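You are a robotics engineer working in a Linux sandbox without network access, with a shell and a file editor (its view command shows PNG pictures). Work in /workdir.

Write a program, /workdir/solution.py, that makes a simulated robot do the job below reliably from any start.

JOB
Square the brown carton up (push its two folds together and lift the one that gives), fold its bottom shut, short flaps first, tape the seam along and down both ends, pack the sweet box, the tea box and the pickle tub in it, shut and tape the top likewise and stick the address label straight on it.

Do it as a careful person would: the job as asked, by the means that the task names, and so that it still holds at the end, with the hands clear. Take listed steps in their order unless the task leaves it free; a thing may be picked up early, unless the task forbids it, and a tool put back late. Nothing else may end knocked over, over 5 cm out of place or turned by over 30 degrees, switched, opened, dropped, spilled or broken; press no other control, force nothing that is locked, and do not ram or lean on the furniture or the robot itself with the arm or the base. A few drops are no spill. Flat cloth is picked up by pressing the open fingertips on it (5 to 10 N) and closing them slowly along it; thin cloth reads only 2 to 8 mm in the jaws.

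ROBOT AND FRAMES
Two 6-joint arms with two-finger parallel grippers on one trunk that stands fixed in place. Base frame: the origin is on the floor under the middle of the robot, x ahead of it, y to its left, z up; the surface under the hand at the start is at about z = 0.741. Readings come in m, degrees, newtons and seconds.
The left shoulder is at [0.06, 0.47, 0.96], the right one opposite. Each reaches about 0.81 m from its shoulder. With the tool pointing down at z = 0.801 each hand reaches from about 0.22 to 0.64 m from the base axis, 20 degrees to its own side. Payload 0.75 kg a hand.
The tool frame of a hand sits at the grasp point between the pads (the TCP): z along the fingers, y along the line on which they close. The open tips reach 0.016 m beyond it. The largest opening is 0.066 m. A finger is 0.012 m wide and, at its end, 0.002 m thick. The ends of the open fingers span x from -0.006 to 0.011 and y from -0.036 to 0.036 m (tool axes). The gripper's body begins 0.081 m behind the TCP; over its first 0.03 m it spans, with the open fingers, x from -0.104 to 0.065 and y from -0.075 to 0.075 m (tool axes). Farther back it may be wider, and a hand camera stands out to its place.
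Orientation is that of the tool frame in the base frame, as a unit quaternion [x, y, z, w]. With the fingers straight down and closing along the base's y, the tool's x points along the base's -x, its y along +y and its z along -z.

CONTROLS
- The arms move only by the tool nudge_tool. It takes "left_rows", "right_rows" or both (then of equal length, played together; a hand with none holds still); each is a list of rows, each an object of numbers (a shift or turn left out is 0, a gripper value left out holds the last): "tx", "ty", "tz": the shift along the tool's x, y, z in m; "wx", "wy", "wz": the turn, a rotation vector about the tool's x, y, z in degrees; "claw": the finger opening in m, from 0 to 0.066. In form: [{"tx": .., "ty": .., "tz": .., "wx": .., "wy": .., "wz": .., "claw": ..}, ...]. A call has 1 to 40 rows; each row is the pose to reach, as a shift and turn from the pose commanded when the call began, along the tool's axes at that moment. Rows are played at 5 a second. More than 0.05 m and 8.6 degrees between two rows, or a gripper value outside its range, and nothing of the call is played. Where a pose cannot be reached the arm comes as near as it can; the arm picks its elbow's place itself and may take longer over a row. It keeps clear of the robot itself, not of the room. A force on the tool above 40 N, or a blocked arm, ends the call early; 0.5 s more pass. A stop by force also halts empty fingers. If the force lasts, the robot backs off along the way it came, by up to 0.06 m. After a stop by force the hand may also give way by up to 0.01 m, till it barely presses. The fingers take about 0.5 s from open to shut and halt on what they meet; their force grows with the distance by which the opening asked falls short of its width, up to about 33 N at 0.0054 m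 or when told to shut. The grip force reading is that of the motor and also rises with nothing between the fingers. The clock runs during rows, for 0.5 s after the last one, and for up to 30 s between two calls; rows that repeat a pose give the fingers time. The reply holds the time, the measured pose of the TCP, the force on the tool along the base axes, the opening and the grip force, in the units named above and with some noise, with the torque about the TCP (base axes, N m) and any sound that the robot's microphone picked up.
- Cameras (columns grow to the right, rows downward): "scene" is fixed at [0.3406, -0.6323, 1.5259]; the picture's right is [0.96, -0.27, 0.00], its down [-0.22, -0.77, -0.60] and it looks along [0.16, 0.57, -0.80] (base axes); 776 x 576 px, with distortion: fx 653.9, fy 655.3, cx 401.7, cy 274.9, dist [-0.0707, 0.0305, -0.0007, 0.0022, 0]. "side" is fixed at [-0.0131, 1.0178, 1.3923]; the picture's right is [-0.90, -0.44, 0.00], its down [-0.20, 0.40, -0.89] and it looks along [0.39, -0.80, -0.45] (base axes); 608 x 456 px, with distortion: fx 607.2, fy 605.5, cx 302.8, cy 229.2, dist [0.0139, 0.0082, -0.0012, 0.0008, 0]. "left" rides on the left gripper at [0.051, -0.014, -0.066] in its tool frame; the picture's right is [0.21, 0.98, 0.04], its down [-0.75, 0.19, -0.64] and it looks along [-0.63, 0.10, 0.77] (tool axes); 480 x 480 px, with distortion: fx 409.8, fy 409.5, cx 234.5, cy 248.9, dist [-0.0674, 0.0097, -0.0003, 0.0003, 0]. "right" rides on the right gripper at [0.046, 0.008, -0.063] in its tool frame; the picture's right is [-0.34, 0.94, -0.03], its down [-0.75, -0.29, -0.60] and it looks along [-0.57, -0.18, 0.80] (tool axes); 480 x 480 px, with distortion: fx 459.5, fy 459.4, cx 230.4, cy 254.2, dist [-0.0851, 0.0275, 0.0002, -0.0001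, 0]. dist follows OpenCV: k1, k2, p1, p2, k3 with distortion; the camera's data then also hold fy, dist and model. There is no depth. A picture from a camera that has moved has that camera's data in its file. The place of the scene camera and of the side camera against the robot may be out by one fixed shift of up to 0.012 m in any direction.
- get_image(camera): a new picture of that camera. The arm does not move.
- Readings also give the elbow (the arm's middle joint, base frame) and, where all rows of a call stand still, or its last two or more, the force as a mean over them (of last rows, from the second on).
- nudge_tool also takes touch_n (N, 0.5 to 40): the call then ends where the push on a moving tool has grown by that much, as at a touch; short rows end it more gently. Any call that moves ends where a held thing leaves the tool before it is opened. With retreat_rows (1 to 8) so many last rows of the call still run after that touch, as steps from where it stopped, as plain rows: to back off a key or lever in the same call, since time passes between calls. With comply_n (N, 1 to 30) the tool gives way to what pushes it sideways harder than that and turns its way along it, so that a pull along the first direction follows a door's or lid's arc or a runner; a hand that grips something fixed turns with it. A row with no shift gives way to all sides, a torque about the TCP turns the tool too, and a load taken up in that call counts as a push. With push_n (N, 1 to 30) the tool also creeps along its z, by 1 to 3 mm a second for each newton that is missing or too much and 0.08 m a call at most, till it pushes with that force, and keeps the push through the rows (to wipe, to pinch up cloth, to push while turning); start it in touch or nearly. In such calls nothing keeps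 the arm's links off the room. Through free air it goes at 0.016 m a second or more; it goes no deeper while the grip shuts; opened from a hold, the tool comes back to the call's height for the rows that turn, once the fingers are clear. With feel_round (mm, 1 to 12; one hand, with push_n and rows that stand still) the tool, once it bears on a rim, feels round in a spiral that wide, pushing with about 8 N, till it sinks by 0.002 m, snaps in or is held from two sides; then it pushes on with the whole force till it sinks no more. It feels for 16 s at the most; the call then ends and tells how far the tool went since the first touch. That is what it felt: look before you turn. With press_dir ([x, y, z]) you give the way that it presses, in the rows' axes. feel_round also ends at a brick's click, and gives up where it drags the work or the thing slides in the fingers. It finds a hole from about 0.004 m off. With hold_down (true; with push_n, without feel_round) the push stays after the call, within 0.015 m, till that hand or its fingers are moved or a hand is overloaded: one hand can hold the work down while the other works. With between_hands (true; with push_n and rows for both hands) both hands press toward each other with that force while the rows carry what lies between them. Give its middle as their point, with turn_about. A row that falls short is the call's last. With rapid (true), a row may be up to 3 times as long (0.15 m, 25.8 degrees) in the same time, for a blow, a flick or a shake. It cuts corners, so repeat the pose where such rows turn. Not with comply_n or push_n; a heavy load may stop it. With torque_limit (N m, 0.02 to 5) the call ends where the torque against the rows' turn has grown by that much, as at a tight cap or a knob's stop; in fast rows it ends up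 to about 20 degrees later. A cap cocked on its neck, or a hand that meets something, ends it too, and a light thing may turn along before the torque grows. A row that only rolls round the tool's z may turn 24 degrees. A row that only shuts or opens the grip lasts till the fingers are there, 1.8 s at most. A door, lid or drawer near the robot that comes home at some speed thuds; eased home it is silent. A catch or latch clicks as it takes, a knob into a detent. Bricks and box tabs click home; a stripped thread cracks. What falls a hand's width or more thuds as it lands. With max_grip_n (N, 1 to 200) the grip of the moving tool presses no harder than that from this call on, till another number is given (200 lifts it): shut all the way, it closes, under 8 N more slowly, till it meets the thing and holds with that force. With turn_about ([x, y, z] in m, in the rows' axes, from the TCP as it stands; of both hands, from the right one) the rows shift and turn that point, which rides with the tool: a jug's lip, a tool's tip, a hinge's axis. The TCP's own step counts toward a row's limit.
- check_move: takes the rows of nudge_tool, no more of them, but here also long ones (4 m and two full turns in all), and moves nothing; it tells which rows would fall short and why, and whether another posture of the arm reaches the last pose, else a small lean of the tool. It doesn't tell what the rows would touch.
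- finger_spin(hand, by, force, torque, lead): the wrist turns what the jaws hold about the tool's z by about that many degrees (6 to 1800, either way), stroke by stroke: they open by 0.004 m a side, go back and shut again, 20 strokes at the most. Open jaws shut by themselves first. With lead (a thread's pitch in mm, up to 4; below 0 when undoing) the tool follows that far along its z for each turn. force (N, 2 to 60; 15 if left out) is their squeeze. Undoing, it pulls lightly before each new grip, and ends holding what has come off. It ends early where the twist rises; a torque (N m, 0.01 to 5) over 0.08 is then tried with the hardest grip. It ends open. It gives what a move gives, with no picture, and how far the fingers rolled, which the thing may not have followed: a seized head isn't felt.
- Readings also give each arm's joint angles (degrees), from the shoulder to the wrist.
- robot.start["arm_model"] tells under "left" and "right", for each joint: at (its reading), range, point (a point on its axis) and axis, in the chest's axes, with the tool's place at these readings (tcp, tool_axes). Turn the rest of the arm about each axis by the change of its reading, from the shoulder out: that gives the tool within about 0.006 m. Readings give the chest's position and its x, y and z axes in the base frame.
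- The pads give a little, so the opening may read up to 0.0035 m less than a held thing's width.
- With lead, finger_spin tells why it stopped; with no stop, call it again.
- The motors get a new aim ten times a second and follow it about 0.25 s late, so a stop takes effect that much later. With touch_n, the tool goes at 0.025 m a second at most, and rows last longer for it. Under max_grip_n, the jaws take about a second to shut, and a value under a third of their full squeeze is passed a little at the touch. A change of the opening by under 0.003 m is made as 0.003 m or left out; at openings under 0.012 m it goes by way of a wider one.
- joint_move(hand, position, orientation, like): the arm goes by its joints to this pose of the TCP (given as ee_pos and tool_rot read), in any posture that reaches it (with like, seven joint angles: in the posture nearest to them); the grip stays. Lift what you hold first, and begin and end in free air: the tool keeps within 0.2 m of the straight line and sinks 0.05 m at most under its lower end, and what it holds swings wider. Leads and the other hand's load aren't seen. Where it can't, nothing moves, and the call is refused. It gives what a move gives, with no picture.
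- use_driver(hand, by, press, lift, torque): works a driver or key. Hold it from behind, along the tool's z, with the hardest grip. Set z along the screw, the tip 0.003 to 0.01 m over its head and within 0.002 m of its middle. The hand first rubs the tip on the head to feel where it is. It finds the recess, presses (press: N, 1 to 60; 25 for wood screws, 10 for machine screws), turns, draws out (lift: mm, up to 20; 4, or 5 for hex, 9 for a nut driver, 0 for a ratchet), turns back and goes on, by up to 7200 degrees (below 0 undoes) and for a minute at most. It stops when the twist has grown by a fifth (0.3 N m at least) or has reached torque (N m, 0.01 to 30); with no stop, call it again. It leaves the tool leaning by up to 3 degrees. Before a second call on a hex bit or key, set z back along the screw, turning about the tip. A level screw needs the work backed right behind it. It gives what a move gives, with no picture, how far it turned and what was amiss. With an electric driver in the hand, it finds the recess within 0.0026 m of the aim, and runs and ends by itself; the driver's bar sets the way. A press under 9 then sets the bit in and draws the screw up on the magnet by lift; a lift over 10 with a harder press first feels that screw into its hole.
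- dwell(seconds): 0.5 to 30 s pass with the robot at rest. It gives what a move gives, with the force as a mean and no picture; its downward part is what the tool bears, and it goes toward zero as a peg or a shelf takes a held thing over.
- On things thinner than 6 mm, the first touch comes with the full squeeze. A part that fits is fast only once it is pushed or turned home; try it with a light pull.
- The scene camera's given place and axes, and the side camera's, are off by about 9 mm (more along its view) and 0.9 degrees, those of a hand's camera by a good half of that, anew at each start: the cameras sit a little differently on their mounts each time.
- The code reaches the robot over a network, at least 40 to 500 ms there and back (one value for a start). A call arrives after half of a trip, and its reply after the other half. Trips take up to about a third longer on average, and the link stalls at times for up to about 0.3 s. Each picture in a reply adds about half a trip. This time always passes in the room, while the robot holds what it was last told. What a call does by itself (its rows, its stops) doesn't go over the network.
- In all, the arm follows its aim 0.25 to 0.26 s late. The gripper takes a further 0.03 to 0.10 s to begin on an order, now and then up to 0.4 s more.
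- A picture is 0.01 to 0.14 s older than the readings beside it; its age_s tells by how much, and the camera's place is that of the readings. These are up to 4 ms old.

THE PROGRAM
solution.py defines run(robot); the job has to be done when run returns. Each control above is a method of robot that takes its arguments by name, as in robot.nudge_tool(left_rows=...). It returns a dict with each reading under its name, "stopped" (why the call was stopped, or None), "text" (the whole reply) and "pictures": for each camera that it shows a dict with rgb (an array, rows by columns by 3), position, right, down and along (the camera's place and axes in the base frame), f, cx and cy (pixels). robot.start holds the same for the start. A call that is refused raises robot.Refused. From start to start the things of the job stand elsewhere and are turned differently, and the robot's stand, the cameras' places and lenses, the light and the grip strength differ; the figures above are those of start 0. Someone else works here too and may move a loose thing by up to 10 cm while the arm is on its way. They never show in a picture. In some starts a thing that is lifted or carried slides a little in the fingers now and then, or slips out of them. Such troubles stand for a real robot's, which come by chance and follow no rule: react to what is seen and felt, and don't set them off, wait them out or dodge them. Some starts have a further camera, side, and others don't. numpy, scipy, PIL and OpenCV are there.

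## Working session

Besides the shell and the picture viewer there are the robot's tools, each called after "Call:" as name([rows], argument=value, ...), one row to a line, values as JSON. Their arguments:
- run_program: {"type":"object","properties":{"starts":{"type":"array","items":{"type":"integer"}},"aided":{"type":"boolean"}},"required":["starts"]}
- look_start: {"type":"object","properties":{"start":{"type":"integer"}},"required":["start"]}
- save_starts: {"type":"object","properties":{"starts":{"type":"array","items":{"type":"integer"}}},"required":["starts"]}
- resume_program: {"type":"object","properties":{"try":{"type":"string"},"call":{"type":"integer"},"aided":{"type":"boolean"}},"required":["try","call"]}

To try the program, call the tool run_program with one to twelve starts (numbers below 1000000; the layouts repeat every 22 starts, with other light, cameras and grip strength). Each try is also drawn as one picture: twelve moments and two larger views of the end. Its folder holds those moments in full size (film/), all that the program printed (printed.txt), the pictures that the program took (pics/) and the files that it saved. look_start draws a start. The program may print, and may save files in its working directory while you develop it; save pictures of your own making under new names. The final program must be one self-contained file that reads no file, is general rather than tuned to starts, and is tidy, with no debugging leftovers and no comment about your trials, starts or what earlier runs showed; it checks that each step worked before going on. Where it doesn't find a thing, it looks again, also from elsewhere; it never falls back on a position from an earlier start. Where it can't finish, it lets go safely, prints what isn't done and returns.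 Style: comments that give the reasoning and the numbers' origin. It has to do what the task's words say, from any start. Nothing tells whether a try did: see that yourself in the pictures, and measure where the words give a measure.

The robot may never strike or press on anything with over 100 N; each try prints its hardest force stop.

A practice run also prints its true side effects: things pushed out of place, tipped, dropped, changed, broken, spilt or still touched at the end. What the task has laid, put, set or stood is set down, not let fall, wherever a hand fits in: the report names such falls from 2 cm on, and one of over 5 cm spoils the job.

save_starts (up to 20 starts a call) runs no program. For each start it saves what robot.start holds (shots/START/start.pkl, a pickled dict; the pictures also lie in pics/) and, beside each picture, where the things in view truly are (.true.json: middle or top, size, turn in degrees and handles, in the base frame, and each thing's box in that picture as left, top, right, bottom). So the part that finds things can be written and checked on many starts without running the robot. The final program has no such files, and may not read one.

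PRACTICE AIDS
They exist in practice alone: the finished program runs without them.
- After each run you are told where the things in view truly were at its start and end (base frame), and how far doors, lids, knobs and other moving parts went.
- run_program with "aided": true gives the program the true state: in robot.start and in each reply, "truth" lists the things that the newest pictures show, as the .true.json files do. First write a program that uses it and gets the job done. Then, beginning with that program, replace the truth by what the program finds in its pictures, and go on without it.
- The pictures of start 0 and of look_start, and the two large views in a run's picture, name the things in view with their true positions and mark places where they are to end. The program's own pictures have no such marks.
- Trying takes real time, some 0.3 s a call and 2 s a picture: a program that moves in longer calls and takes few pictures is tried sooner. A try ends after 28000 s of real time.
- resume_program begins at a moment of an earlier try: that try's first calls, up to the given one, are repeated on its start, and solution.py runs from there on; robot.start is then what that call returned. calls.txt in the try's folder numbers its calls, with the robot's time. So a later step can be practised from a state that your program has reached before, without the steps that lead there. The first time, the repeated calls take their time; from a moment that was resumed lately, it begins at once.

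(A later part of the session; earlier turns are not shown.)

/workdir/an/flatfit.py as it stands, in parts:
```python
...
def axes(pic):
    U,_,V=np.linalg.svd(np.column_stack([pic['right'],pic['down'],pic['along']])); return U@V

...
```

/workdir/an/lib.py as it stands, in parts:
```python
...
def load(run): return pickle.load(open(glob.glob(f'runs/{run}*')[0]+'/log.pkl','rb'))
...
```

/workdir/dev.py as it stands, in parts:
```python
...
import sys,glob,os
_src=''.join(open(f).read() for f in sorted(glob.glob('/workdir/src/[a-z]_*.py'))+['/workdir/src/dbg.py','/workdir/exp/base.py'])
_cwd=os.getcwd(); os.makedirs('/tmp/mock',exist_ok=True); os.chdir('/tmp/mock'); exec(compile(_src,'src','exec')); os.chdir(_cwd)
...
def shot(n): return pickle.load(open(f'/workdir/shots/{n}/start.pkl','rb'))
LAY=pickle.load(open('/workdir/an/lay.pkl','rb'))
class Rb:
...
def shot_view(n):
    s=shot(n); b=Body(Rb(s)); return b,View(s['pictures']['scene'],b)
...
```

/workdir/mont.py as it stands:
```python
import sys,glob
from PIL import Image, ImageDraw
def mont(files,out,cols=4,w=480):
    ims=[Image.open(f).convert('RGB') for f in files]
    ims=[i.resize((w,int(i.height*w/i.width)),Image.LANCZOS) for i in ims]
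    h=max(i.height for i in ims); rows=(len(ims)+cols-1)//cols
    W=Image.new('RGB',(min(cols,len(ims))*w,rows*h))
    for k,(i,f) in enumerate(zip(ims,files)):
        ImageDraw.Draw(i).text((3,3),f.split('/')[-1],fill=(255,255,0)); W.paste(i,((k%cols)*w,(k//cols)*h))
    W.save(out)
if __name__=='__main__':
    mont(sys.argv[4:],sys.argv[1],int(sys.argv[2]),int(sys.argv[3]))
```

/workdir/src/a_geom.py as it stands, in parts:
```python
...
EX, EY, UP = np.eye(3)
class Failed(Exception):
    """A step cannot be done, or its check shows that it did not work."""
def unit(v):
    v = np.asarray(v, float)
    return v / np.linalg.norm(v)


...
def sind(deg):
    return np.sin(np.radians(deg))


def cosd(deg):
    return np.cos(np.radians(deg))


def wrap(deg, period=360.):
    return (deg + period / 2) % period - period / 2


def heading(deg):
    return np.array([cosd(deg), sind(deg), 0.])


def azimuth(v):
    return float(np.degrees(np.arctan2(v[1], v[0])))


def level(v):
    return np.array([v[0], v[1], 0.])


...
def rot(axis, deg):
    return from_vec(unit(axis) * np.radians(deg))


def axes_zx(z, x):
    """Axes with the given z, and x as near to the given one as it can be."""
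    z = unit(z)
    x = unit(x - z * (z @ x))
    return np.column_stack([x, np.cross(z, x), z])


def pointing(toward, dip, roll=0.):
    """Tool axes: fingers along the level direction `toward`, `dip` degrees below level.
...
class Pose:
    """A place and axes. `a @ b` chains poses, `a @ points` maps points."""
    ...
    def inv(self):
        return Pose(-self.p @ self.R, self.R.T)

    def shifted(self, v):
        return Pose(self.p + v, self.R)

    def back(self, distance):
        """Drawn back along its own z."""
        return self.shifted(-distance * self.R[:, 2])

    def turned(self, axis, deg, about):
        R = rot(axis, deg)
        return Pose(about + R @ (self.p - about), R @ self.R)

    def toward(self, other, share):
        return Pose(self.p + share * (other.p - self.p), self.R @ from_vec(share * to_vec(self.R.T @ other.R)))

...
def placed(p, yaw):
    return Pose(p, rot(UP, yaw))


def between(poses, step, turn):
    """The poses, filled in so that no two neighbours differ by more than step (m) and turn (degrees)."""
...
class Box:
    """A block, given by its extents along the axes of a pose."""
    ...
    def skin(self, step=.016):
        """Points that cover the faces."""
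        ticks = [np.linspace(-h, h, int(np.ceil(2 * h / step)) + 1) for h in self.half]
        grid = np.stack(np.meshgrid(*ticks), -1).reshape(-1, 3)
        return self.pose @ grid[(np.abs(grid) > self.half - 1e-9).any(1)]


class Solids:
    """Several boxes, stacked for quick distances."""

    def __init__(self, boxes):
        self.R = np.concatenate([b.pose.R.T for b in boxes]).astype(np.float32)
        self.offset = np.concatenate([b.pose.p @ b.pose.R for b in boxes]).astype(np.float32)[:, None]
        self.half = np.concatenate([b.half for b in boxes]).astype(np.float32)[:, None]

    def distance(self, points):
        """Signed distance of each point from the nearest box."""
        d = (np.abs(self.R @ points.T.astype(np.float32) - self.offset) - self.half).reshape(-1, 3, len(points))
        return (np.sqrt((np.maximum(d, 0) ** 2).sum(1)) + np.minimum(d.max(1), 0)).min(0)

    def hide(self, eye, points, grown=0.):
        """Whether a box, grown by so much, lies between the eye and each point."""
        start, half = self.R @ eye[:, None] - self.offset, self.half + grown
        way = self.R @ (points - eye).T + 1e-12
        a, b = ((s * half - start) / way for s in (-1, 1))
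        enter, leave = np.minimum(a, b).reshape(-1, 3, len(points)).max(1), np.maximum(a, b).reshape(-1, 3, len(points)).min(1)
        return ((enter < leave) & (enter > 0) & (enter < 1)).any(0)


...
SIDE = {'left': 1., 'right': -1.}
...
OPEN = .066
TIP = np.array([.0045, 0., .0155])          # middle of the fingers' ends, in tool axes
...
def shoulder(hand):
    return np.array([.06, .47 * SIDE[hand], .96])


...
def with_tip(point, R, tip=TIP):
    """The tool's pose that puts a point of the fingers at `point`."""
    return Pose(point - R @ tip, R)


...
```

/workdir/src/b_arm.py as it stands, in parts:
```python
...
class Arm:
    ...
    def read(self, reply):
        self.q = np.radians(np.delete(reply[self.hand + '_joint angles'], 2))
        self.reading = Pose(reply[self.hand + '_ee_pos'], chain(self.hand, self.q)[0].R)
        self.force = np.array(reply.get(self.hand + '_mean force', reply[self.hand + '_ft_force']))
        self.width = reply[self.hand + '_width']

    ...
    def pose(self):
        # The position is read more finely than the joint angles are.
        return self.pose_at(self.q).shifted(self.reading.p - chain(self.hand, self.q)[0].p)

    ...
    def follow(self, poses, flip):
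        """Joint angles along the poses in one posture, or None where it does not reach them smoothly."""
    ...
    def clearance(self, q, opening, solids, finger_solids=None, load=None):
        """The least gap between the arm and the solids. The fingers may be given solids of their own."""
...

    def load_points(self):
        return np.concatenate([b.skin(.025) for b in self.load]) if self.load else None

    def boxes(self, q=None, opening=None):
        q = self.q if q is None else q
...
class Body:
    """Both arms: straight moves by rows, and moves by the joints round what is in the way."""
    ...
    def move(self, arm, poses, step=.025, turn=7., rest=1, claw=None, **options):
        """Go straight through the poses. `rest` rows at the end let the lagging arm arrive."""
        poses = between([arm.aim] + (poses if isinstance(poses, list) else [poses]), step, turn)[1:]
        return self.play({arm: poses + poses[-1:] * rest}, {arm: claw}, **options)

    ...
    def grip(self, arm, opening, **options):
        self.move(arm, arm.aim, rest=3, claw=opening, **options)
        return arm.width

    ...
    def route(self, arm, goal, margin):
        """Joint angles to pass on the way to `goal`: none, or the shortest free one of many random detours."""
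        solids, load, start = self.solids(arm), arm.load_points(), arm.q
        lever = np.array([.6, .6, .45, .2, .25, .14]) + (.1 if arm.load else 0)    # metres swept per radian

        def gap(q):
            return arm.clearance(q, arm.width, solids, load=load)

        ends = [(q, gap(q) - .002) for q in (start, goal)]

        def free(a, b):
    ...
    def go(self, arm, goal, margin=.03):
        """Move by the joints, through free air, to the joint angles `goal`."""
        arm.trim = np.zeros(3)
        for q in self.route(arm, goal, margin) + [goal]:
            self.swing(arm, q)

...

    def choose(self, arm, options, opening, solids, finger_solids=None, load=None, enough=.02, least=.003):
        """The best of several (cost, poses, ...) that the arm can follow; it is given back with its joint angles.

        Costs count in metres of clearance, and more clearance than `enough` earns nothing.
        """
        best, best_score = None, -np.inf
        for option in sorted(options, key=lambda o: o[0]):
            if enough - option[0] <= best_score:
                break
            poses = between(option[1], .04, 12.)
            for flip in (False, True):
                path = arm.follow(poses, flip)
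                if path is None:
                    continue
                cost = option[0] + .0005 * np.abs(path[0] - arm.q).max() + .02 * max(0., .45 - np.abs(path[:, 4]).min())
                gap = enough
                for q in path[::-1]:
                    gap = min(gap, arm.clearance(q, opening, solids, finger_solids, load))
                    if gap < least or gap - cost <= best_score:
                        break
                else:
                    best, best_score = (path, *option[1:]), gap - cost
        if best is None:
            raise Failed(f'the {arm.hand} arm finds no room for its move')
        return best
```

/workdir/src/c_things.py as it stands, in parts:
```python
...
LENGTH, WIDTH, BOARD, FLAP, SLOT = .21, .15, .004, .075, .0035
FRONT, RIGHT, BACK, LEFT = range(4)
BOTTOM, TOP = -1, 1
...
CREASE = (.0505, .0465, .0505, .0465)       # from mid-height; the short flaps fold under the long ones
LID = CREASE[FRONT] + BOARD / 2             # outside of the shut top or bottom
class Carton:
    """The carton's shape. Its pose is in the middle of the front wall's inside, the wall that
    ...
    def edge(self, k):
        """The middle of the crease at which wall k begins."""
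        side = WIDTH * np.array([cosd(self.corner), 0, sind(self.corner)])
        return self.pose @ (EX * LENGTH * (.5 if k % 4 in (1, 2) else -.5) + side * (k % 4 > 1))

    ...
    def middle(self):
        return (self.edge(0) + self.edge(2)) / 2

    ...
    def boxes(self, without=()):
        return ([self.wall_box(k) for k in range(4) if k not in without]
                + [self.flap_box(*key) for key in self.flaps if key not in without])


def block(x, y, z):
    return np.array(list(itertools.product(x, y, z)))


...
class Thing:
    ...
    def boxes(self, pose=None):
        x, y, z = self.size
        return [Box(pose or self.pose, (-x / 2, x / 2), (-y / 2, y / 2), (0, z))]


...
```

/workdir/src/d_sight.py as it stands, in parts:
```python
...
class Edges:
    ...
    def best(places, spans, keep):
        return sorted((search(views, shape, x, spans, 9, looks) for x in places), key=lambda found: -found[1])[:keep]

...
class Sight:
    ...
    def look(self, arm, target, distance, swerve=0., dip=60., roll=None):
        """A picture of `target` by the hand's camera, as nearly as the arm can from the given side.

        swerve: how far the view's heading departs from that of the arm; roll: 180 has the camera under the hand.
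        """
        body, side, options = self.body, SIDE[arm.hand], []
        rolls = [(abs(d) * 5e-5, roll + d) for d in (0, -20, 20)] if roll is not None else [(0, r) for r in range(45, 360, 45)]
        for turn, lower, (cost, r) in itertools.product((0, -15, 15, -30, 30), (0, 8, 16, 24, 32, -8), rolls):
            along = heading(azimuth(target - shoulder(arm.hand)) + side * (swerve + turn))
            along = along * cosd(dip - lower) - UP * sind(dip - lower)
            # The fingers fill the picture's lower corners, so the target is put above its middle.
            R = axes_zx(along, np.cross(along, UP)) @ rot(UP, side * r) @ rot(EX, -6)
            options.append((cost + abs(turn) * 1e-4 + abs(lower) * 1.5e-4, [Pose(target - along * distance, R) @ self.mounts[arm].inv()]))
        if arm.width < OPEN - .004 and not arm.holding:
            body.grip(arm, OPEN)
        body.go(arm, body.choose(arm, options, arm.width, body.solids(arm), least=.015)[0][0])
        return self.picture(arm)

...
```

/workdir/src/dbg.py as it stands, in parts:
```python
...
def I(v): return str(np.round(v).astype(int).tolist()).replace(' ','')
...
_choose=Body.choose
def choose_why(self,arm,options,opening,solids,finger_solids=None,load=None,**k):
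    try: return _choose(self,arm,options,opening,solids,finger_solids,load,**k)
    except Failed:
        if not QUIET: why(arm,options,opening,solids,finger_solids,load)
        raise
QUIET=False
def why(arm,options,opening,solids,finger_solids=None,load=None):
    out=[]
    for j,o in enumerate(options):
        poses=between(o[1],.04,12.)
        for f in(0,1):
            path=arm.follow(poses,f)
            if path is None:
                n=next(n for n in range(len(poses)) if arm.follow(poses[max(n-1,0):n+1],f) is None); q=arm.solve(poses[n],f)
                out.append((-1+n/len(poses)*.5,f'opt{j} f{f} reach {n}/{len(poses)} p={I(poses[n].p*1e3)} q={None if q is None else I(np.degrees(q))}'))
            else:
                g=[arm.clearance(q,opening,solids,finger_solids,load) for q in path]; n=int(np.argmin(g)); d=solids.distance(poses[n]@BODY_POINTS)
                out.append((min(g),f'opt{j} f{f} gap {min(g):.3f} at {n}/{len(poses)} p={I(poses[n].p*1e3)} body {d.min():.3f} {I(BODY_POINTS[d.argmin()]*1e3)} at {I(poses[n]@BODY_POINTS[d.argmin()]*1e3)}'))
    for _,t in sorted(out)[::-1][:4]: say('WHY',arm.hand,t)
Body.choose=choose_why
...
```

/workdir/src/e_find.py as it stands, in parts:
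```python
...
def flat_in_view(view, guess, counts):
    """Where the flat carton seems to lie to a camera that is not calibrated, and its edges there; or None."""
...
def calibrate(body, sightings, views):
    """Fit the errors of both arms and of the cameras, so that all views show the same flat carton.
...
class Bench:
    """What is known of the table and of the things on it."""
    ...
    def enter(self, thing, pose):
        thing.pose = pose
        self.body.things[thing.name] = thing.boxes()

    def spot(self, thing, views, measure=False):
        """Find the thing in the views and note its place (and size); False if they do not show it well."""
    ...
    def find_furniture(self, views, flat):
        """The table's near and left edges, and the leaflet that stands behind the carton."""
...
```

```bash
cd /workdir && sed -n '/^def main/,$p' exp/e27.py; ls exp; cat an/t6.py an/t7.py | cut -c1-260; python3 - <<'E'
from dev import *
for k in range(22):
    T=LAY[k]; f=lambda n:(I(np.r_[np.array(T[n]['centre'][:2])*100,T[n].get('yaw') or 0]) if n in T else '-')
    print(k,*[f(n) for n in('brown carton','red tape gun','sweet box','tea box','pickle tub','address label','leaflet')])
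E
```

```text
def main(b):
    L,R=b.arms; c=b.c; lid=lid_of(c); Z=.741; W={L:0.,R:OPEN}; off=.028
    A=placed(c.middle-UP*off,azimuth(lid.R[:,0])); H=placed((.41,-.06,Z+.21),-20); B=placed((.42,-.06,Z+LID+off),-20)
    stages=[(A,0,22),(A.shifted(UP*.03),0,22),(H,0,0)]+[(H,t,0) for t in range(15,181,15)]+[(B.shifted(UP*.06),180,22),(B.shifted(UP*.012),180,22),(B.shifted(-UP*.002),180,22)]
    def hand(arm,F,t,dip,s):
        n=-SIDE[arm.hand]*F.R[:,1]
        if arm is L: t,dip=180,18
        Rr=rot(UP,18*(arm is L))@rot(np.cross(UP,n),dip)@rot(F.R[:,1],s*t)@pointing(n,0,0)
        return with_tip(F.p-n*(WIDTH/2+BOARD+.0055*sind(dip)),Rr),n
    for s in(1,-1):
        try:
            plan={}
            for a in b.arms:
                w=[hand(a,*st,s)[0] for st in stages]; plan[a]=b.choose(a,[(0,[w[0].back(.03)]+w)],W[a],b.solids(without=['carton']))
            break
        except Failed: pass
    for a in b.arms: say(s,I(np.degrees(plan[a][0][0])),I(np.degrees(plan[a][0][-1]))); b.grip(a,W[a]); b.go(a,plan[a][0][0])
    b.move_both({a:[plan[a][1][1].shifted(-.006*hand(a,*stages[0],s)[1])] for a in b.arms}); b.settle(L,R); row('set',L,R)
    P={a:[a.pressing(p,n*8) for p,n in(hand(a,*st,s) for st in stages)] for a in b.arms}
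    def st(): 
        k=true_carton(b,False); return f"top{I(k.pose.R[:,1]*100)} tips {I((L.pose@TIP-k.middle)@k.pose.R*1e3)}{I((R.pose@TIP-k.middle)@k.pose.R*1e3)}"
    for i,j in((0,1),(1,2),(2,3),(3,9),(9,15),(15,17),(17,18)):
        b.move_both({a:P[a][i:j] for a in b.arms},step=.012 if i else .004); row(f'{j} '+st(),L,R)
        if j==15 and b.c.pose.R[2,1]<.8 and 'mock' not in os.getcwd(): return
    b.move_both({a:[a.pose,a.pose.back(.04)] for a in b.arms},step=.008); row('off',L,R); b.robot.get_image(camera='scene')
base.py
e1.py
e10.py
e11.py
e12.py
e13.py
e14.py
e15.py
e16.py
e17.py
e18.py
e19.py
e2.py
e20.py
e21.py
e22.py
e23.py
e24.py
e25.py
e26.py
e27.py
e28.py
e29.py
e3.py
e30.py
e31.py
e32.py
e33.py
e4.py
e5.py
e6.py
e7.py
e8.py
e9.py
t.py
from t4 import *
def cal_views(n):
    b,V=views_of(f'050_start{n}/'); b.left.errors,b.right.errors,b.scene_errors,x=pickle.load(open(f'/workdir/an/cal_{n}.pkl','rb'))
    for v in V: v.place()
    return b,V,x
if __name__=='__main__':
  ims=[]
  for n in(7,10,16,3):
    b,V,x=cal_views(n); P=flat_top(x); pts=np.concatenate([p.pose@(np.random.uniform(-.8,.8,(20,3))*p.half) for p in P]); W={}
    for v in V:
        ok=v.sees(pts)
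        if ok.sum()>20: W.setdefault(v.arm,[]).append(np.median(v.tones_at(v.pixels(pts[ok])),0))
    print(n,[(np.mean(w,0),np.std(w,0)) for w in W.values()])
    for v in(V[0],V[7],V[8],V[9]):
        t=cv2.GaussianBlur(v.tones,(0,0),1)-np.median(W[v.arm],0)+[0,.19,.27]; t=t.reshape(-1,3); im=np.full((400,400,3),128,np.uint8)
        for k in np.arange(-.5,2,.5): cv2.line(im,(int(150+160*k),0),(int(150+160*k),400),(0,0,0)); cv2.line(im,(0,int(320-160*k)),(400,int(320-160*k)),(0,0,0))
        k=t[:,0]>-1.3; im[np.clip(320-160*t[k,2],0,399).astype(int),np.clip(150+160*t[k,1],0,399).astype(int)]=v.rgb.reshape(-1,3)[k]; ims+=[im]
  mont(ims,4,400)
from t6 import *
ims=[]
for n in(2,3,7,8,10,13,16,23):
    b,V,x=cal_views(n); T=LAY[n%22]; t=T['brown carton']; b.note(shot(n)); B=Bench(b); B.height=x[3]; t0=time.time()
    gauge=placed(np.r_[t['centre'][:2],t['foot_top_z'][0]],t['yaw'])@placed(x[[0,1,3]],x[2]).inv()
    B.find_furniture(V,x); t1=time.time(); print(n,*B.dbg,'leaflet' in T and I(placed(T['leaflet']['centre'],T['leaflet']['yaw']+90).inv()@gauge@B.dbg[2][[0,1,3]]*1e3),round(t1-t0,1))
    P=flat_top(x); B.sight.learn_colours(V,np.concatenate([p.pose@(block((-.6,0,.6),(-.6,0,.6),(1,))*p.half) for p in P]),B.table@block(np.arange(.02,.45,.013),np.arange(-.5,-.02,.03),(0,)))
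    out=[]
    for g,name in zip([B.gun,B.label]+B.goods,('red tape gun','address label','sweet box','tea box','pickle tub')):
        ok=B.spot(g,V,g is not B.gun); t=T.get(name)
        out.append(f"{name[:3]} "+(f"{I((gauge@g.pose.p-t['centre'])[:2]*1e3)}{wrap(azimuth((gauge@g.pose).R[:,0])-t['yaw'],90):.0f} s{I((np.sort(g.size)-np.sort(t['size']))*1e3) if g in B.goods else I(g.size*1e3)*(g is B.label)} m{B.last[0]*1e3:.1f} n{B.last[
    print('  ',' | '.join(out),round(time.time()-t1,1))
    v=[v for v in V if not v.arm][-1]; ims+=[draw(v,table_top(B.dbg[0]))//2+draw(v,leaflet_sheet(B.dbg[2]),pale)//2]
mont(ims,4,450)
0 [48,-10,-93] - [37,26,-28] [37,8,177] [48,29,-135] [60,15,-93] -
1 [40,-10,-72] [52,-53,-16] [30,26,-81] [32,8,108] [42,24,-98] [51,14,-92] [73,-17,-83]
2 [40,-19,-75] [58,-56,46] [33,-1,146] [42,5,-93] [38,20,176] [53,3,-98] -
3 [40,-10,-92] [42,-44,18] [53,27,119] [41,28,162] [33,8,-4] [65,11,-111] -
4 [54,-14,-122] - [38,12,-48] [61,4,155] [49,8,138] [53,23,-112] -
5 [46,-7,-63] - [36,15,68] [46,30,101] [37,29,48] [64,13,-61] -
6 [53,-15,-73] - [40,0,3] [41,26,-173] [30,14,-161] [58,14,-110] -
7 [36,-24,-69] [44,-59,2] [50,-9,16] [35,10,-169] [32,2,-96] [51,9,-59] [71,-37,-88]
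8 [35,-25,-106] [30,-71,-58] [34,12,96] [41,1,146] [29,-4,-104] [54,-7,-96] [58,-42,-99]
9 [51,-11,-87] - [40,14,94] [48,13,64] [46,28,-17] [64,20,-82] -
10 [44,-12,-70] [68,-44,75] [35,20,82] [51,20,-98] [50,11,-91] [65,17,-78] -
11 [30,-25,-80] [31,-60,-43] [33,3,-95] [39,-8,-127] [40,14,158] [59,-6,-94] [68,-40,-109]
12 [52,-14,-100] - [50,22,171] [68,26,-166] [44,9,-101] [62,14,-81] -
13 [50,-11,-94] [51,-50,11] [43,24,173] [56,24,132] [41,9,-8] [64,14,-94] -
14 [47,-7,-71] - [41,27,-59] [34,15,60] [30,-6,-97] [57,17,-74] -
15 [35,-15,-84] [43,-48,13] [38,4,-143] [33,16,-35] [53,24,150] [49,12,-105] -
16 [50,-14,-103] [64,-50,-3] [34,17,-94] [34,3,-63] [41,4,170] [51,15,-80] [77,-11,-75]
17 [45,-7,-89] - [44,30,-154] [46,16,-175] [32,18,-138] [58,19,-82] -
18 [46,-6,-84] [44,-41,59] [46,12,128] [39,31,-70] [32,17,-152] [59,16,-79] -
19 [46,-6,-60] - [43,20,83] [33,30,93] [31,13,-151] [57,17,-80] -
20 [36,-28,-121] [37,-64,4] [32,-3,55] [40,-7,-12] [43,13,-97] [55,-2,-84] -
21 [41,-10,-104] - [36,14,71] [44,7,-66] [51,20,113] [59,12,-104] -
```

```bash
cd /workdir
cat > an/mkbench.py <<'E'
from dev import *
out={}
for k in range(22):
    T=LAY[k]; t=T['brown carton']; best=None
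    for n in(k,k+22):
        b,v=shot_view(n); s=flat_in_view(v,np.array([.43,-.16,-90]),(6,7,5))
        if not s: continue
        x,_=calibrate(b,[s],[v]); B=Bench(b); B.height=x[3]; B.find_furniture([v],x)
        g=placed(np.r_[t['centre'][:2],0],t['yaw'])@placed(np.r_[x[:2],0],x[2]).inv()
        f=lambda y:(lambda P:np.r_[P.p[:2],azimuth(P.R[:,0])])(g@placed(np.r_[y[:2],0],y[2]))
        r=(B.dbg[1]+B.dbg[3],f(B.dbg[0]),f(B.dbg[2]),B.dbg[1],B.dbg[3])
        if best is None or r[0]>best[0]: best=r
    out[k]=best; print(k,I(best[1]*[100,100,1]),I(best[2]*[100,100,1]),np.round(best[3:],2))
pickle.dump(out,open('/workdir/an/furn.pkl','wb'))
E
time ./py an/mkbench.py
```

```text
0 [32,44,-3] [74,-21,-3] [0.47 0.72]
1 [20,39,5] [64,-18,8] [0.44 0.56]
2 [21,31,7] [70,-20,-1] [0.41 0.59]
3 [29,45,-6] [65,-27,-2] [0.44 0.62]
4 [33,37,-2] [76,-19,0] [0.42 0.64]
5 [28,44,1] [73,-21,8] [0.46 0.74]
6 [20,32,10] [73,-26,5] [0.37 0.7 ]
7 [24,56,0] [62,-37,3] [0.31 0.69]
8 [27,25,-14] [48,-39,-9] [0.48 0.52]
9 [30,40,4] [70,-18,-4] [0.56 0.58]
10 [25,39,11] [83,-21,13] [0.45 0.69]
11 [41,41,6] [59,-37,-19] [0.24 0.64]
12 [34,44,-1] [75,-24,5] [0.6  0.68]
13 [35,43,-4] [76,-22,-4] [0.53 0.57]
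14 [21,36,5] [70,-13,7] [0.41 0.62]
15 [27,37,-3] [66,-17,-11] [0.48 0.44]
16 [17,32,13] [68,-14,15] [0.57 0.51]
17 [22,48,5] [68,-11,10] [0.61 0.54]
18 [27,45,-2] [68,-23,-7] [0.55 0.52]
19 [21,39,10] [75,-13,8] [0.52 0.64]
20 [32,28,-10] [61,-40,-9] [0.36 0.61]
21 [42,44,-14] [65,-26,-14] [0.41 0.59]
real	1m41.224s
user	1m57.016s
sys	0m0.683s
```

```bash
cd /workdir && python3 mont.py v/a.png 2 620 $(ls runs/050_start8/p/*scene.png | tail -1) $(ls runs/050_start2/p/*scene.png | tail -1)
```

```text
(no output)
```

View /workdir/v/a.png

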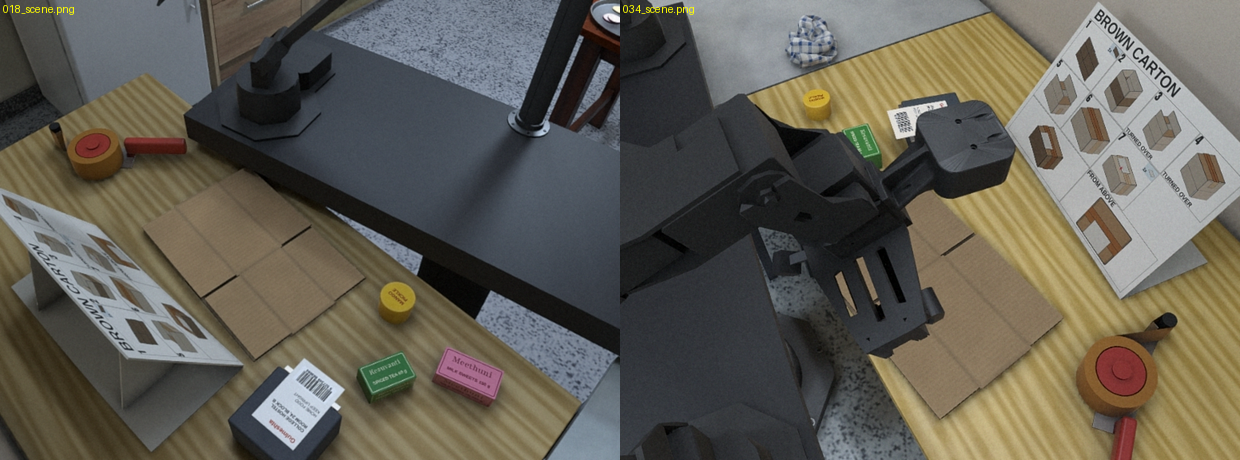

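```bash
cd /workdir && grep -A3 "^press" runs/013*/log.txt | cut -c1-100; python3 - <<'E'
import re
s=open('src/b_arm.py').read()
i=s.index("    def choose(self")
s=s[:i]+'''    def choose(self, move, ignored=(), alone=False, enough=.02):
        """The best option of a move that the arm can follow, as (joint angles, poses, ...).

        Costs count in metres of clearance, and more clearance than `enough` earns nothing.
        """
        arm, best, best_score = getattr(self, move.hand), None, -np.inf
        solids = [self.solids(None if alone else arm, (*ignored, *move.ignores, *more)) for more in ((), move.touches)]
        for option in sorted(move.options, key=lambda o: o[0]):
            if enough - option[0] <= best_score:
                break
            poses = between(option[1], .04, 12.)
            for flip in (False, True):
                path = arm.follow(poses, flip)
                if path is None:
                    continue
                cost = option[0] + .0005 * np.abs(path[0] - arm.q).max() + .02 * max(0., .45 - np.abs(path[:, 4]).min())
                gap = enough
                for q in path[::-1]:
                    gap = min(gap, arm.clearance(q, move.opening, *solids, move.load))
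                    if gap < move.least or gap - cost <= best_score:
                        break
                else:
                    best, best_score = (path, *option[1:]), gap - cost
        if best is None:
            raise Failed(f'the {arm.hand} arm finds no room for its move')
        return best

    def begin(self, move, margin=.025, **options):
        """Bring the hand, opened as the move needs it, to where the move begins. Gives (poses, ...)."""
        arm = getattr(self, move.hand)
        path, *chosen = self.choose(move, **options)
        if not arm.holding and abs(arm.width - move.opening) > .003:
            self.grip(arm, move.opening)
        self.go(arm, path[0], margin)
        return chosen


class Move:
    """The ways in which a hand can do something, as options of (cost, poses, ...).

    The whole arm may come near the things that it `ignores`; the fingers and their load may
    also come near those that it `touches`. To all else the gap is to be `least` or more.
    """

    def __init__(self, hand, opening, options, ignores=(), touches=(), load=(), least=.003):
        self.hand, self.opening, self.options = hand, opening, options
        self.ignores, self.touches, self.load, self.least = ignores, touches, skin_of(load), least
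'''
s=s.replace('''    def load_points(self):
        return np.concatenate([b.skin(.025) for b in self.load]) if self.load else None

''','').replace('arm.load_points()','skin_of(arm.load)')
open('src/b_arm.py','w').write(s)
s=open('src/a_geom.py').read()
s=s.replace('''class Solids:''','''def skin_of(boxes):
    return np.concatenate([b.skin(.025) for b in boxes]) if boxes else None


class Solids:''')
open('src/a_geom.py','w').write(s)
s=open('src/d_sight.py').read()
s=s.replace('''        if arm.width < OPEN - .004 and not arm.holding:
            body.grip(arm, OPEN)
        body.go(arm, body.choose(arm, options, arm.width, body.solids(arm), least=.015)[0][0])
''','''        body.begin(Move(arm.hand, OPEN, options, load=arm.load, least=.015))
''')
open('src/d_sight.py','w').write(s)
s=open('src/dbg.py').read()
s=s.replace('''def choose_why(self,arm,options,opening,solids,finger_solids=None,load=None,**k):
    try: return _choose(self,arm,options,opening,solids,finger_solids,load,**k)
    except Failed:
        if not QUIET: why(arm,options,opening,solids,finger_solids,load)
''','''def choose_why(self,m,ignored=(),alone=False,**k):
    try: return _choose(self,m,ignored,alone,**k)
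    except Failed:
        arm=getattr(self,m.hand)
        if not QUIET and (not ignored or LOUD): why(arm,m.options,m.opening,*[self.solids(None if alone else arm,(*ignored,*m.ignores,*more)) for more in((),m.touches)],m.load)
''').replace("QUIET=False","QUIET=LOUD=False").replace("[::-1][:4]","[::-1][:2]")
open('src/dbg.py','w').write(s)
s=open('src/c_things.py').read()
s=s.replace('''

def block(x, y, z):''','''
    def at(self, pose, corner=None):
        moved = Carton(pose, corner or self.corner)
        moved.flaps = dict(self.flaps)
        return moved

    @property
    def upper(self):
        return TOP if self.pose.R[2, 1] > 0 else BOTTOM

    def facing(self, direction):
        """The upper flap on that side."""
        return min(range(4), key=lambda k: self.wall(k).R[:, 2] @ direction), self.upper

    @property
    def lid(self):
        """In the middle between the upper creases, x along the seam and away from the left arm."""
        return placed(self.middle + UP * CREASE[FRONT], wrap(azimuth(self.pose.R[:, 0]) + 60, 180) - 60)


def standing(foot, yaw, corner=90., upper=BOTTOM):
    """The carton on its open top flaps or on its shut bottom, with its middle over `foot`."""
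    along = heading(yaw)
    carton = Carton(Pose(R=np.column_stack([along, upper * UP, np.cross(along, upper * UP)])), corner)
    carton.pose = carton.pose.shifted(foot + UP * (LID if upper == TOP else CREASE[FRONT] + FLAP) - carton.middle)
    if upper == TOP:
        carton.flaps.update({(k, BOTTOM): 90. for k in range(4)})
    return carton


def block(x, y, z):''',1)
open('src/c_things.py','w').write(s)
E
cat > src/f_moves.py <<'E'


# ======================================================================== the moves

CARD = ('carton',)
FRONT_TIP, REAR_TIP = np.array([.010, 0, .0155]), np.array([-.001, 0, .0155])     # corners of the fingers' ends


def lifted(pose, height):
    return pose.shifted(UP * height)


# ------------------------------------------------------------------------ squaring up

def dragging(flat, goal):
    """Open fingertips, pressed on the flat carton's middle, take it along to the pose `goal`."""
    options = []
    for dip, turn in itertools.product((88, 78), range(0, 360, 45)):
        press = with_tip(flat.pose @ [WIDTH / 2, 0, .009], pointing(flat.pose.p - shoulder('right'), dip, turn))
        end = goal @ flat.pose.inv() @ press
        options.append(((88 - dip) * 3e-4, [lifted(press, .04), press, end, lifted(end, .04)]))
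    return Move('right', OPEN, options, CARD, ['table'])


def stopping(flat):
    """The left fingertips stand on the table before the left fold and lean over it."""
    along = unit(level(flat.pose.R[:, 0]))
    stops = [(abs(dip - 68) * 5e-4, with_tip(flat.edge(0) - BOARD * along + .001 * UP, pointing(along, dip, roll), tip))
             for dip in (68, 62, 74, 55) for roll, tip in ((0, FRONT_TIP), (180, REAR_TIP))]
    return Move('left', OPEN, [(cost, [lifted(stop, .04), stop]) for cost, stop in stops], CARD, ['table'])


def popping(flat):
    """The right fingertips push the right fold toward the left one and take it up in an arc."""
    along = unit(level(flat.pose.R[:, 0]))
    options = []
    for dip, roll, tip in ((73, 0, FRONT_TIP), (66, 0, FRONT_TIP), (80, 0, FRONT_TIP), (73, 180, REAR_TIP), (62, 180, REAR_TIP)):
        way = [with_tip(flat.edge(0) + along * (r * cosd(up) - BOARD) + UP * (BOARD + r * sind(up)), pointing(-along, dip, roll), tip)
               for r, up in ((.372, 0), (.35, 0), (.34, 10), (.31, 22))]
        options.append((abs(dip - 73) * 4e-4 + roll * 2e-5, [lifted(way[0], .04), *way]))
    return Move('right', OPEN, options, CARD, ['table'])


def bent(spot, corner):
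    """The standing tube with that corner, its diagonal from fold to fold kept along the spot's x."""
    skew = azimuth([LENGTH + WIDTH * cosd(corner), WIDTH * sind(corner)])
    return standing(spot @ [np.interp(corner, [33, 93], [.05, 0]), 0, .006], azimuth(spot.R[:, 0]) - skew, corner)


def holding_tube(spot, roll, slant):
    """The right hand's hold on the back bottom flap, in that flap's axes. It slants so as to reach farther."""
    flap = bent(spot, 33).flap(BACK, BOTTOM)
    return flap.inv() @ Pose(flap @ [0, .063, 0], pointing(-flap.R[:, 2], 90, roll) @ rot(EY, -slant * np.sign(roll)))


def raising(lying, spot):
    """The right hand takes the upper bottom flap of the lying tube, stands the tube up and follows its bending."""
    options = []
    for roll, slant, dip in itertools.product((90, -90), (35, 50, 20), (35, 45)):
        hold = holding_tube(spot, roll, slant)
        ends = [bent(spot, corner).flap(BACK, BOTTOM) @ hold for corner in (33, 60, 90, 120, 150)]
        way = []
        if lying:
            # The gripper is too wide to come level to a flap so near the table.
            take = Pose(lying.flap(BACK, BOTTOM) @ [0, .063, -.003], pointing(lying.pose.R[:, 1], dip, roll) @ rot(EY, -slant * np.sign(roll)))
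            shift = ends[0].p + .014 * UP - take.p
            way = [take.shifted(-.035 * lying.pose.R[:, 1])] + [
                Pose(take.p + shift * [t, t, sind(90 * t)], take.toward(ends[0], t).R) for t in np.linspace(0, 1, 6)]
        options.append((abs(slant - 35) * 3e-4 + (dip - 35) * 8e-4, way + ends, hold))
    return Move('right', .04, options, CARD)


def pushing_wall(tube, dip, roll, gap=0.):
    """Shut fingers on the left wall, near the left fold, pointing at the other fold but for 15 degrees."""
    return with_tip(tube.wall(LEFT) @ [.05, -.015, -BOARD - gap], pointing(rot(UP, -15) @ (tube.edge(2) - tube.edge(0)), dip, roll))


def bending(spot, tube=None):
    options = []
    for dip, roll in itertools.product((14, 25), (0, 180)):
        first = pushing_wall(tube or bent(spot, 33), dip, roll, .02)
        options.append((dip * 2e-4 + roll * 1e-5, [first] + [pushing_wall(bent(spot, c), dip, roll) for c in (60, 90, 120, 150)], (dip, roll)))
    return Move('left', 0., options, CARD)


def carrying(tube, goal):
    """The right hand lifts the tube a little by a long flap and sets it down as `goal`."""
    options = []
    for wall, roll, slant in itertools.product((FRONT, BACK), (90, -90), (0, 20, -20)):
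        flap = tube.flap(wall, BOTTOM)
        take = Pose(flap @ [0, .063, 0], pointing(flap.R[:, 2], 90, roll) @ rot(EY, slant))
        leave = goal.pose @ tube.pose.inv() @ take
        options.append((wall * .002 + abs(slant) * 2e-4,
                        [lifted(take, .04), take, lifted(take, .014), lifted(leave, .014), leave, lifted(leave, .04)]))
    return Move('right', .03, options, CARD)


# ------------------------------------------------------------------------ folding flaps
# A flap is named by `side`, the unit vector from the lid's middle to its wall, in the lid's axes.

FOLD = np.arange(0, 91, 10.)
SPRING = 42.                # degrees by which a crease springs back


def is_short(side):
    return abs(side[0]) > .5


def on_flap(lid, side, angle, out, along=0.):
    """The point on the flap's outer face that lies `out` from its crease."""
    crease = side * (LENGTH + BOARD) / 2 - UP * BOARD + EY * along if is_short(side) else side * (WIDTH + BOARD) / 2 + EX * along
    return lid @ (crease + out * (cosd(angle) * UP - sind(angle) * side) + BOARD / 2 * (cosd(angle) * side + sind(angle) * UP))


def folding_force(lid, side, angle, out, rest=0.):
    """What bends the flap so far. A short crease gives at 0.3 to 0.4 N m: after 10 degrees when new, later once it has been bent."""
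    torque = (.3 + .1 * abs(angle) / 90) * (1 if is_short(side) else LENGTH / WIDTH)
    share = np.clip((angle - rest) / (SPRING + 10 if abs(rest) > 15 else 10), -1, 1)
    return -torque * share / out * lid.R @ (cosd(angle) * side + sind(angle) * UP)


def creasing(lid):
    """The left hand folds the near short flap of the tube that the right hand holds. Its two fingers square the tube."""
    options = []
    for dip, roll in itertools.product((32, 40), (0, 180)):
        way = [with_tip(on_flap(lid, -EX, f, np.interp(f, [0, 90], [.058, .052]), .027), pointing(lid.R[:, 0], dip, roll)) for f in FOLD]
        options.append((dip * 3e-4, [way[0].shifted(-.045 * lid.R[:, 0]), *way]))
    return Move('left', OPEN, options, CARD)


def near_short(lid):
    options = []
    for dip, swerve in itertools.product((35, 42), (0, -12)):
        way = [with_tip(on_flap(lid, -EX, f, .052, -.008), lid.R @ pointing(heading(swerve), dip, 180), FRONT_TIP - .002 * EX) for f in FOLD]
        options.append((dip * 4e-4 - swerve * 4e-4, [way[0].shifted(-.025 * lid.R[:, 0]), *way]))
    return Move('left', .03, options, CARD)


def outer_tip(R, outward):
    """The end of that open finger which lies toward `outward`."""
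    return TIP + EY * OPEN / 2 * np.sign(R[:, 1] @ outward)


def far_short(lid):
    """One open finger draws the far short flap down; then each finger stands on one of the short flaps."""
    options = []
    for dip, swerve in itertools.product((76, 70, 64), (0, 10, -10)):
        R = lid.R @ pointing(heading(90 + swerve), dip)
        way = [with_tip(on_flap(lid, EX, f, np.interp(f, [0, 90], [.062, .069]), -.016 + (76 - dip) * .001), R, outer_tip(R, lid.R[:, 0]))
               for f in FOLD[:-1]]
        span = with_tip(lid @ [0, -.016 + (76 - dip) * .0005, -BOARD / 2], R)
        options.append(((76 - dip) * 8e-4 + abs(swerve) * 4e-4, [way[0].shifted(lid.R @ [.02, 0, .04]), *way, span]))
    return Move('right', OPEN, options, CARD)


def long_fold(rest):
    """Angles and distances from the crease at which to push a long flap. While it leans outward, only its edge can be reached."""
    angles = np.linspace(min(rest, 0), 90, 12)
    return list(zip(angles, np.interp(angles, [-25, 0, 40, 90], [.07, .06, .06, .054])))


def far_long(lid, rest):
    options = []
    for dip, swerve in itertools.product((58, 52), (0, -10)):
        way = [with_tip(on_flap(lid, EY, f, out, -.075) + lid.R[:, 1] * np.interp(f, [-45, 0], [.009, 0]),
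                        lid.R @ pointing(heading(swerve - 20 * cosd(max(f, 0))), dip - 12 * cosd(max(f, 0)), 180), FRONT_TIP)
               for f, out in long_fold(rest)]
        options.append(((58 - dip) * 1e-3 - swerve * 6e-4, [way[0].shifted(.022 * lid.R[:, 1]), *way]))
    return Move('left', 0., options, CARD)


def near_long(lid, rest):
    options = []
    for along, dip, swerve, roll in itertools.product((-.04, -.02, 0), (62, 52), (0, 15), (0, 180)):
        way = [with_tip(on_flap(lid, -EY, f, max(out, .06), along) - lid.R[:, 1] * np.interp(f, [-45, 0], [.006, 0]),
                        lid.R @ pointing(heading(90 + swerve), np.interp(f, [-45, 0, 90], [35, dip - 10, dip]), roll)) for f, out in long_fold(rest)]
        options.append((along * .2 - dip * 2e-4 + swerve * 2e-4, [way[0].shifted(-.022 * lid.R[:, 1]), *way]))
    return Move('right', 0., options, CARD)


SPLAY = np.arange(20, -81, -10.)


def splaying(lid, hand):
    """Shut fingers hook a long flap outward."""
    side, options = EY * SIDE[hand], []
    for swerve, dip, roll in itertools.product((0, 20, 40, -20), (68, 58), (0, 180)):
        R = lid.R @ pointing(rot(UP, swerve * SIDE[hand]) @ -side, dip, roll)
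        way = [with_tip(on_flap(lid, side, f, .058) - .006 * lid.R @ (cosd(f) * side + sind(f) * UP), R) for f in SPLAY]
        options.append((abs(swerve) * 1e-4 + roll * 1e-5 - dip * 5e-4, [lifted(way[0], .05), *way]))
    return Move(hand, 0., options, CARD)


def pressing_lid(lid, hand, x, y, opening, dips):
    """Both fingertips on the shut lid, from the hand's own side."""
    presses = [(abs(swerve) * 1e-4 + roll * 2e-5 + k * .003,
                with_tip(lid @ [x, y, BOARD / 2], lid.R @ pointing(heading(SIDE[hand] * (swerve - 90)), dip, roll)))
               for swerve in (0, 20, 40, -20) for roll in (0, 180) for k, dip in enumerate(dips)]
    return Move(hand, opening, [(cost, [lifted(press, .035), press]) for cost, press in presses], CARD)


# ------------------------------------------------------------------------ taping

# In the gun's axes: the middle of its roller, and the hand's hold. The hand slants along the
# handle, so that the gun's half kilogram cannot turn it between the pads.
ROLLER, ROLLER_RADIUS = np.array([.140, -.049, .029]), .012
GUN_HOLD = Pose((-.036, -.017, .029), pointing(EX, 46))
END = LENGTH / 2 + BOARD            # outside of an end wall, along the seam


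def taking_gun(gun):
    """Where the wrist cannot turn to the handle's heading, the closing jaws turn the gun the rest of the way."""
    holds = [(abs(turn) * 1e-3, (gun.pose @ GUN_HOLD).turned(UP, turn, gun.pose @ GUN_HOLD.p)) for turn in (0, 5, -5, 10, -10, 15, -15, 20, -20)]
    return Move('right', .04, [(cost, [hold.back(.06), hold, lifted(hold, .05)]) for cost, hold in holds], touches=['tape gun', 'table'], least=-.003)


def rolling(lid, x, z, slope):
    """The hand's pose with the roller at (x, z) over the seam. At slope 0 the gun points along the seam, at 90 down."""
    R = axes_zx(-lid.R[:, 1], lid.R @ [cosd(slope), 0, -sind(slope)])
    return Pose(lid @ [x, 0, z] - R @ ROLLER, R) @ GUN_HOLD


def taping(lid, gun):
    wall, top = END + ROLLER_RADIUS, BOARD / 2 + ROLLER_RADIUS
    options = [((108 - far) * 4e-4 + (near - 25) * 8e-4, [rolling(lid, *at) for at in (
        (wall + .02, -.046, far), (wall, -.046, far), (wall, 0, far), (END, top, 85), (.04, top, 85), (-.078, top, 60), (-END, top, 35),
        (-wall, 0, near), (-wall, -.058, near), (-wall, -.058, 55), (-wall - .03, -.04, 55))], far, near)
        for far in (108, 100, 94) for near in (25, 32)]
    return Move('right', .022, options, CARD, load=gun.boxes(GUN_HOLD.inv()))


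# ------------------------------------------------------------------------ turning over

def turning(start, goal, hand, way_round):
    """The hands squeeze the long walls, lift the carton, roll it over and set it down.

    The shut left fingers are only a pivot. The open right ones turn the carton, and they
    hold it by friction only while they stand nearly square to the wall.
    """
    below, above = start.lid.shifted(-UP * (CREASE[FRONT] + .01)), goal.lid.shifted(-UP * (CREASE[FRONT] - .01))
    high = below.toward(above, .5)
    high = lifted(high, below.p[2] + .085 - high.p[2])
    stages = ([(below, 0, 10), (lifted(below, .03), 0, 4)] + [(high, roll, 0) for roll in range(0, 181, 15)]
              + [(lifted(above, .05), 180, 0), (lifted(above, .012), 180, 8), (lifted(above, -.002), 180, 10)])
    options = []
    for swerve, left_dip in itertools.product((18, 30), (18, 28)) if hand == 'left' else [(0, 0)]:
        way = []
        for axle, roll, dip in stages:
            R = pointing(heading(swerve - 90), left_dip, 180) if hand == 'left' else rot(EX, -dip) @ rot(EY, way_round * roll) @ pointing(EY, 0)
            way.append(with_tip(axle @ (EY * SIDE[hand] * (WIDTH / 2 + BOARD + .001)), axle.R @ R))
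        options.append(((swerve + left_dip) * 5e-4, [way[0].back(.025), *way, way[-1].back(.025)], [-SIDE[hand] * s[0].R[:, 1] for s in stages]))
    return Move(hand, 0. if hand == 'left' else OPEN, options, CARD)


# ------------------------------------------------------------------------ goods and label

def good_hold(good, dip):
    """The hand's hold in the axes of a packet or tub: across its width, the camera toward the arm."""
    return with_tip(UP * (good.size[2] - .019) + EX * .012 * cosd(dip), pointing(EX, dip, 180))


def alike(good, pose):
    """All poses in which the thing looks as it does in this one."""
    return [pose @ placed((0, 0, 0), turn) for turn in np.arange(0, 360, good.period)]


def taking(good, pose, hand, dip):
    holds = [same @ good_hold(good, dip) for same in alike(good, pose)]
    return Move(hand, OPEN, [(0, [lifted(hold, .05), hold]) for hold in holds], [good.name], ['table'])


PACKING_DIP = 78.


def packing(lid, good, hand, place):
    """Place -1 and 1 are the carton's ends, 0 its middle.

    The gripper is nearly as wide as the carton is long, so it leans to set a packet down at an end, on its inner edge first.
    """
    side, options = SIDE[hand], []
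    for across, lean in itertools.product((.015, .008, .022), (20, 24) if place else (0,)):
        floor = lid @ [place * (.038 + good.size[1] / 2), -side * across, BOARD * (.5 + abs(place)) - 2 * CREASE[FRONT]]
        low = (placed(floor, azimuth(-side * lid.R[:, 1])) @ good_hold(good, PACKING_DIP)).turned(
            lid.R[:, 1], -place * lean, floor - lid.R[:, 0] * place * good.size[1] / 2)
        over = low.shifted(lid.R @ [-place * .01, side * .008, .08])
        options.append((abs(across - .015) * .2 + lean * 2e-4, [over.shifted(lid.R @ [-place * .02, side * .015, .1]), over, low]))
    return Move(hand, good.size[1], options, [good.name], ['carton', 'table'], good.boxes(good_hold(good, PACKING_DIP).inv()), -.004)


def taking_label(label, hand):
    """The jaws close on the label's free end, from above and below, and peel it off backward and upward."""
    options = []
    for dip, swerve, roll in itertools.product((15, 25), (0, 15, -15, 30, -30, 45, -45), (90, -90)):
        hold = with_tip(np.array([.016 - label.size[0] / 2, 0, label.size[2]]), pointing(heading(swerve), dip, roll))
        pinch, out = label.pose @ hold, -label.pose.R[:, 0]
        options.append((dip * 3e-4 + abs(swerve) * 4e-4, [pinch.shifted(.03 * out), pinch, pinch.shifted(.04 * out + .04 * UP)], swerve, roll))
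    return Move(hand, .024, options, touches=[label.name])
E
cat > an/bench.py <<'E'
from dev import *
FURN=pickle.load(open('/workdir/an/furn.pkl','rb'))
FIX={7:(.2,.25,0),11:(.27,.28,-14),21:(.33,.38,-12)}
def bench(k):
    T=LAY[k]; b=Body(Rb(shot(0))); B=Bench(b); Z=B.height; x=FIX.get(k,FURN[k][1]); B.table=placed((x[0],x[1],Z),x[2])
    b.things['table']=[Box(Pose(),(.1,1.3),(-1.2,1),(.6,Z))]; b.things['counter']=[Box(B.table,(0,.7),(-.01,.5),(0,.055))]
    x=FURN[k][2]; b.things['leaflet']=[Box(placed((x[0],x[1],Z),x[2])@Pose(R=rot(EY,-62)),(0,.3),(-.212,.212),(-.16,.002))]
    P=lambda n,d=0:placed(np.r_[T[n]['centre'][:2],Z],T[n]['yaw']+d)
    flat=Carton(P('brown carton').shifted(UP*BOARD))
    for g in B.goods: g.size=np.array(T[g.name]['size']); B.enter(g,P(g.name))
    B.enter(B.label,P('address label',90)); B.enter(B.gun,P('red tape gun') if 'red tape gun' in T else placed(np.r_[(flat.pose@[.39,0,0])[:2],Z],T['brown carton']['yaw']+100))
    B.carton=flat; b.things['carton']=flat.boxes()
    return b,B
E
cat > an/p1.py <<'E'
from bench import *
import dev
k=int(sys.argv[1]); b,B=bench(k); Z=B.height; IGN=[g.name for g in B.goods]+['carton']
def fails(ms):
    for n,alts in ms:
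        for m in alts():
            try: b.choose(m,IGN,True,enough=.004); break
            except Failed: pass
        else: return n
    return '.'
def shut(l,rest): return [('s',lambda:[near_short(l)]),('S',lambda:[far_short(l)]),('T',lambda:[taping(l,B.gun)]),('L',lambda:[far_long(l,rest)]),('h',lambda:[pressing_lid(l,'left',0,.05,.05,(60,52))]),('l',lambda:[near_long(l,rest)])]
def A(x,y,yaw): return fails(shut(standing(np.array([x,y,Z]),yaw).lid,0))
def Bb(x,y,yaw):
    l=standing(np.array([x,y,Z]),yaw,upper=TOP).lid; return fails(shut(l,-45)+[('y',lambda:[splaying(l,'left')]),('Y',lambda:[splaying(l,'right')])])
def P(x,y,yaw):
    l=standing(np.array([x,y,Z]),yaw,upper=TOP).lid; r=[fails([(str(p+2),lambda p=p:[packing(l,B.goods[0],h,p)]) for p in(1,0,-1)])=='.' for h in SIDE]; return ' LRB'[r[0]+2*r[1]]
def F(x,y,yaw):
    s,g=standing(np.array([x,y,Z]),yaw),standing(np.array([x,y,Z]),yaw,upper=TOP)
    return fails([('F',lambda:[turning(s,g,'right',w) for w in(1,-1)]),('f',lambda:[turning(s,g,'left',1)])])
def O(x,y,yaw):
    s=placed((x,y,Z),yaw-50); return fails([('R',lambda:[raising(None,s)]),('b',lambda:[bending(s)]),('c',lambda:[creasing(bent(s,90).lid)])])
YS=np.arange(.12,-.21,-.04); YAW=(0,-15,-30,-45,-60); t=time.time()
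for f in sys.argv[2:]:
    print(f,'y .12..-.20; yaw',YAW)
    for x in(.5,.46,.42,.38,.34): print(x,' | '.join(''.join(globals()[f](x,y,yaw) for y in YS) for yaw in YAW))
print(time.time()-t)
E
./py an/p1.py 0 A Bb P F O
```

```text
press #2 r e=[0,0,5] er=[0,0,0] F=[-2,-2,11] w=0.066
 #2 C[477,-100,743] yaw -93.0 tilt 0 wall 2.0 botLRFB [0,0,0,0] top [0,?,0,0]
drag #3 r e=[6,-6,6] er=[0,0,-1] F=[-5,-6,8] w=0.066
 #3 C[487,-75,743] yaw -93.0 tilt 0 wall 2.0 botLRFB [0,0,0,0] top [?,0,0,0]
A y .12..-.20; yaw (0, -15, -30, -45, -60)Traceback (most recent call last):
  File "/workdir/an/p1.py", line 25, in <module>
    for x in(.5,.46,.42,.38,.34): print(x,' | '.join(''.join(globals()[f](x,y,yaw) for y in YS) for yaw in YAW))
                                          ~~~~~~~~~~^^^^^^^^^^^^^^^^^^^^^^^^^^^^^^^^^^^^^^^^^^^^^^^^^^^^^^^^^^^
  File "/workdir/an/p1.py", line 25, in <genexpr>
    for x in(.5,.46,.42,.38,.34): print(x,' | '.join(''.join(globals()[f](x,y,yaw) for y in YS) for yaw in YAW))
                                                     ~~~~~~~^^^^^^^^^^^^^^^^^^^^^^^^^^^^^^^^^^^
  File "/workdir/an/p1.py", line 25, in <genexpr>
    for x in(.5,.46,.42,.38,.34): print(x,' | '.join(''.join(globals()[f](x,y,yaw) for y in YS) for yaw in YAW))
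                                                             ~~~~~~~~~~~~^^^^^^^^^
  File "/workdir/an/p1.py", line 12, in A
    def A(x,y,yaw): return fails(shut(standing(np.array([x,y,Z]),yaw).lid,0))
                                      ~~~~~~~~^^^^^^^^^^^^^^^^^^^^^^^
TypeError: standing() missing 2 required positional arguments: 'corner' and 'Z'
```

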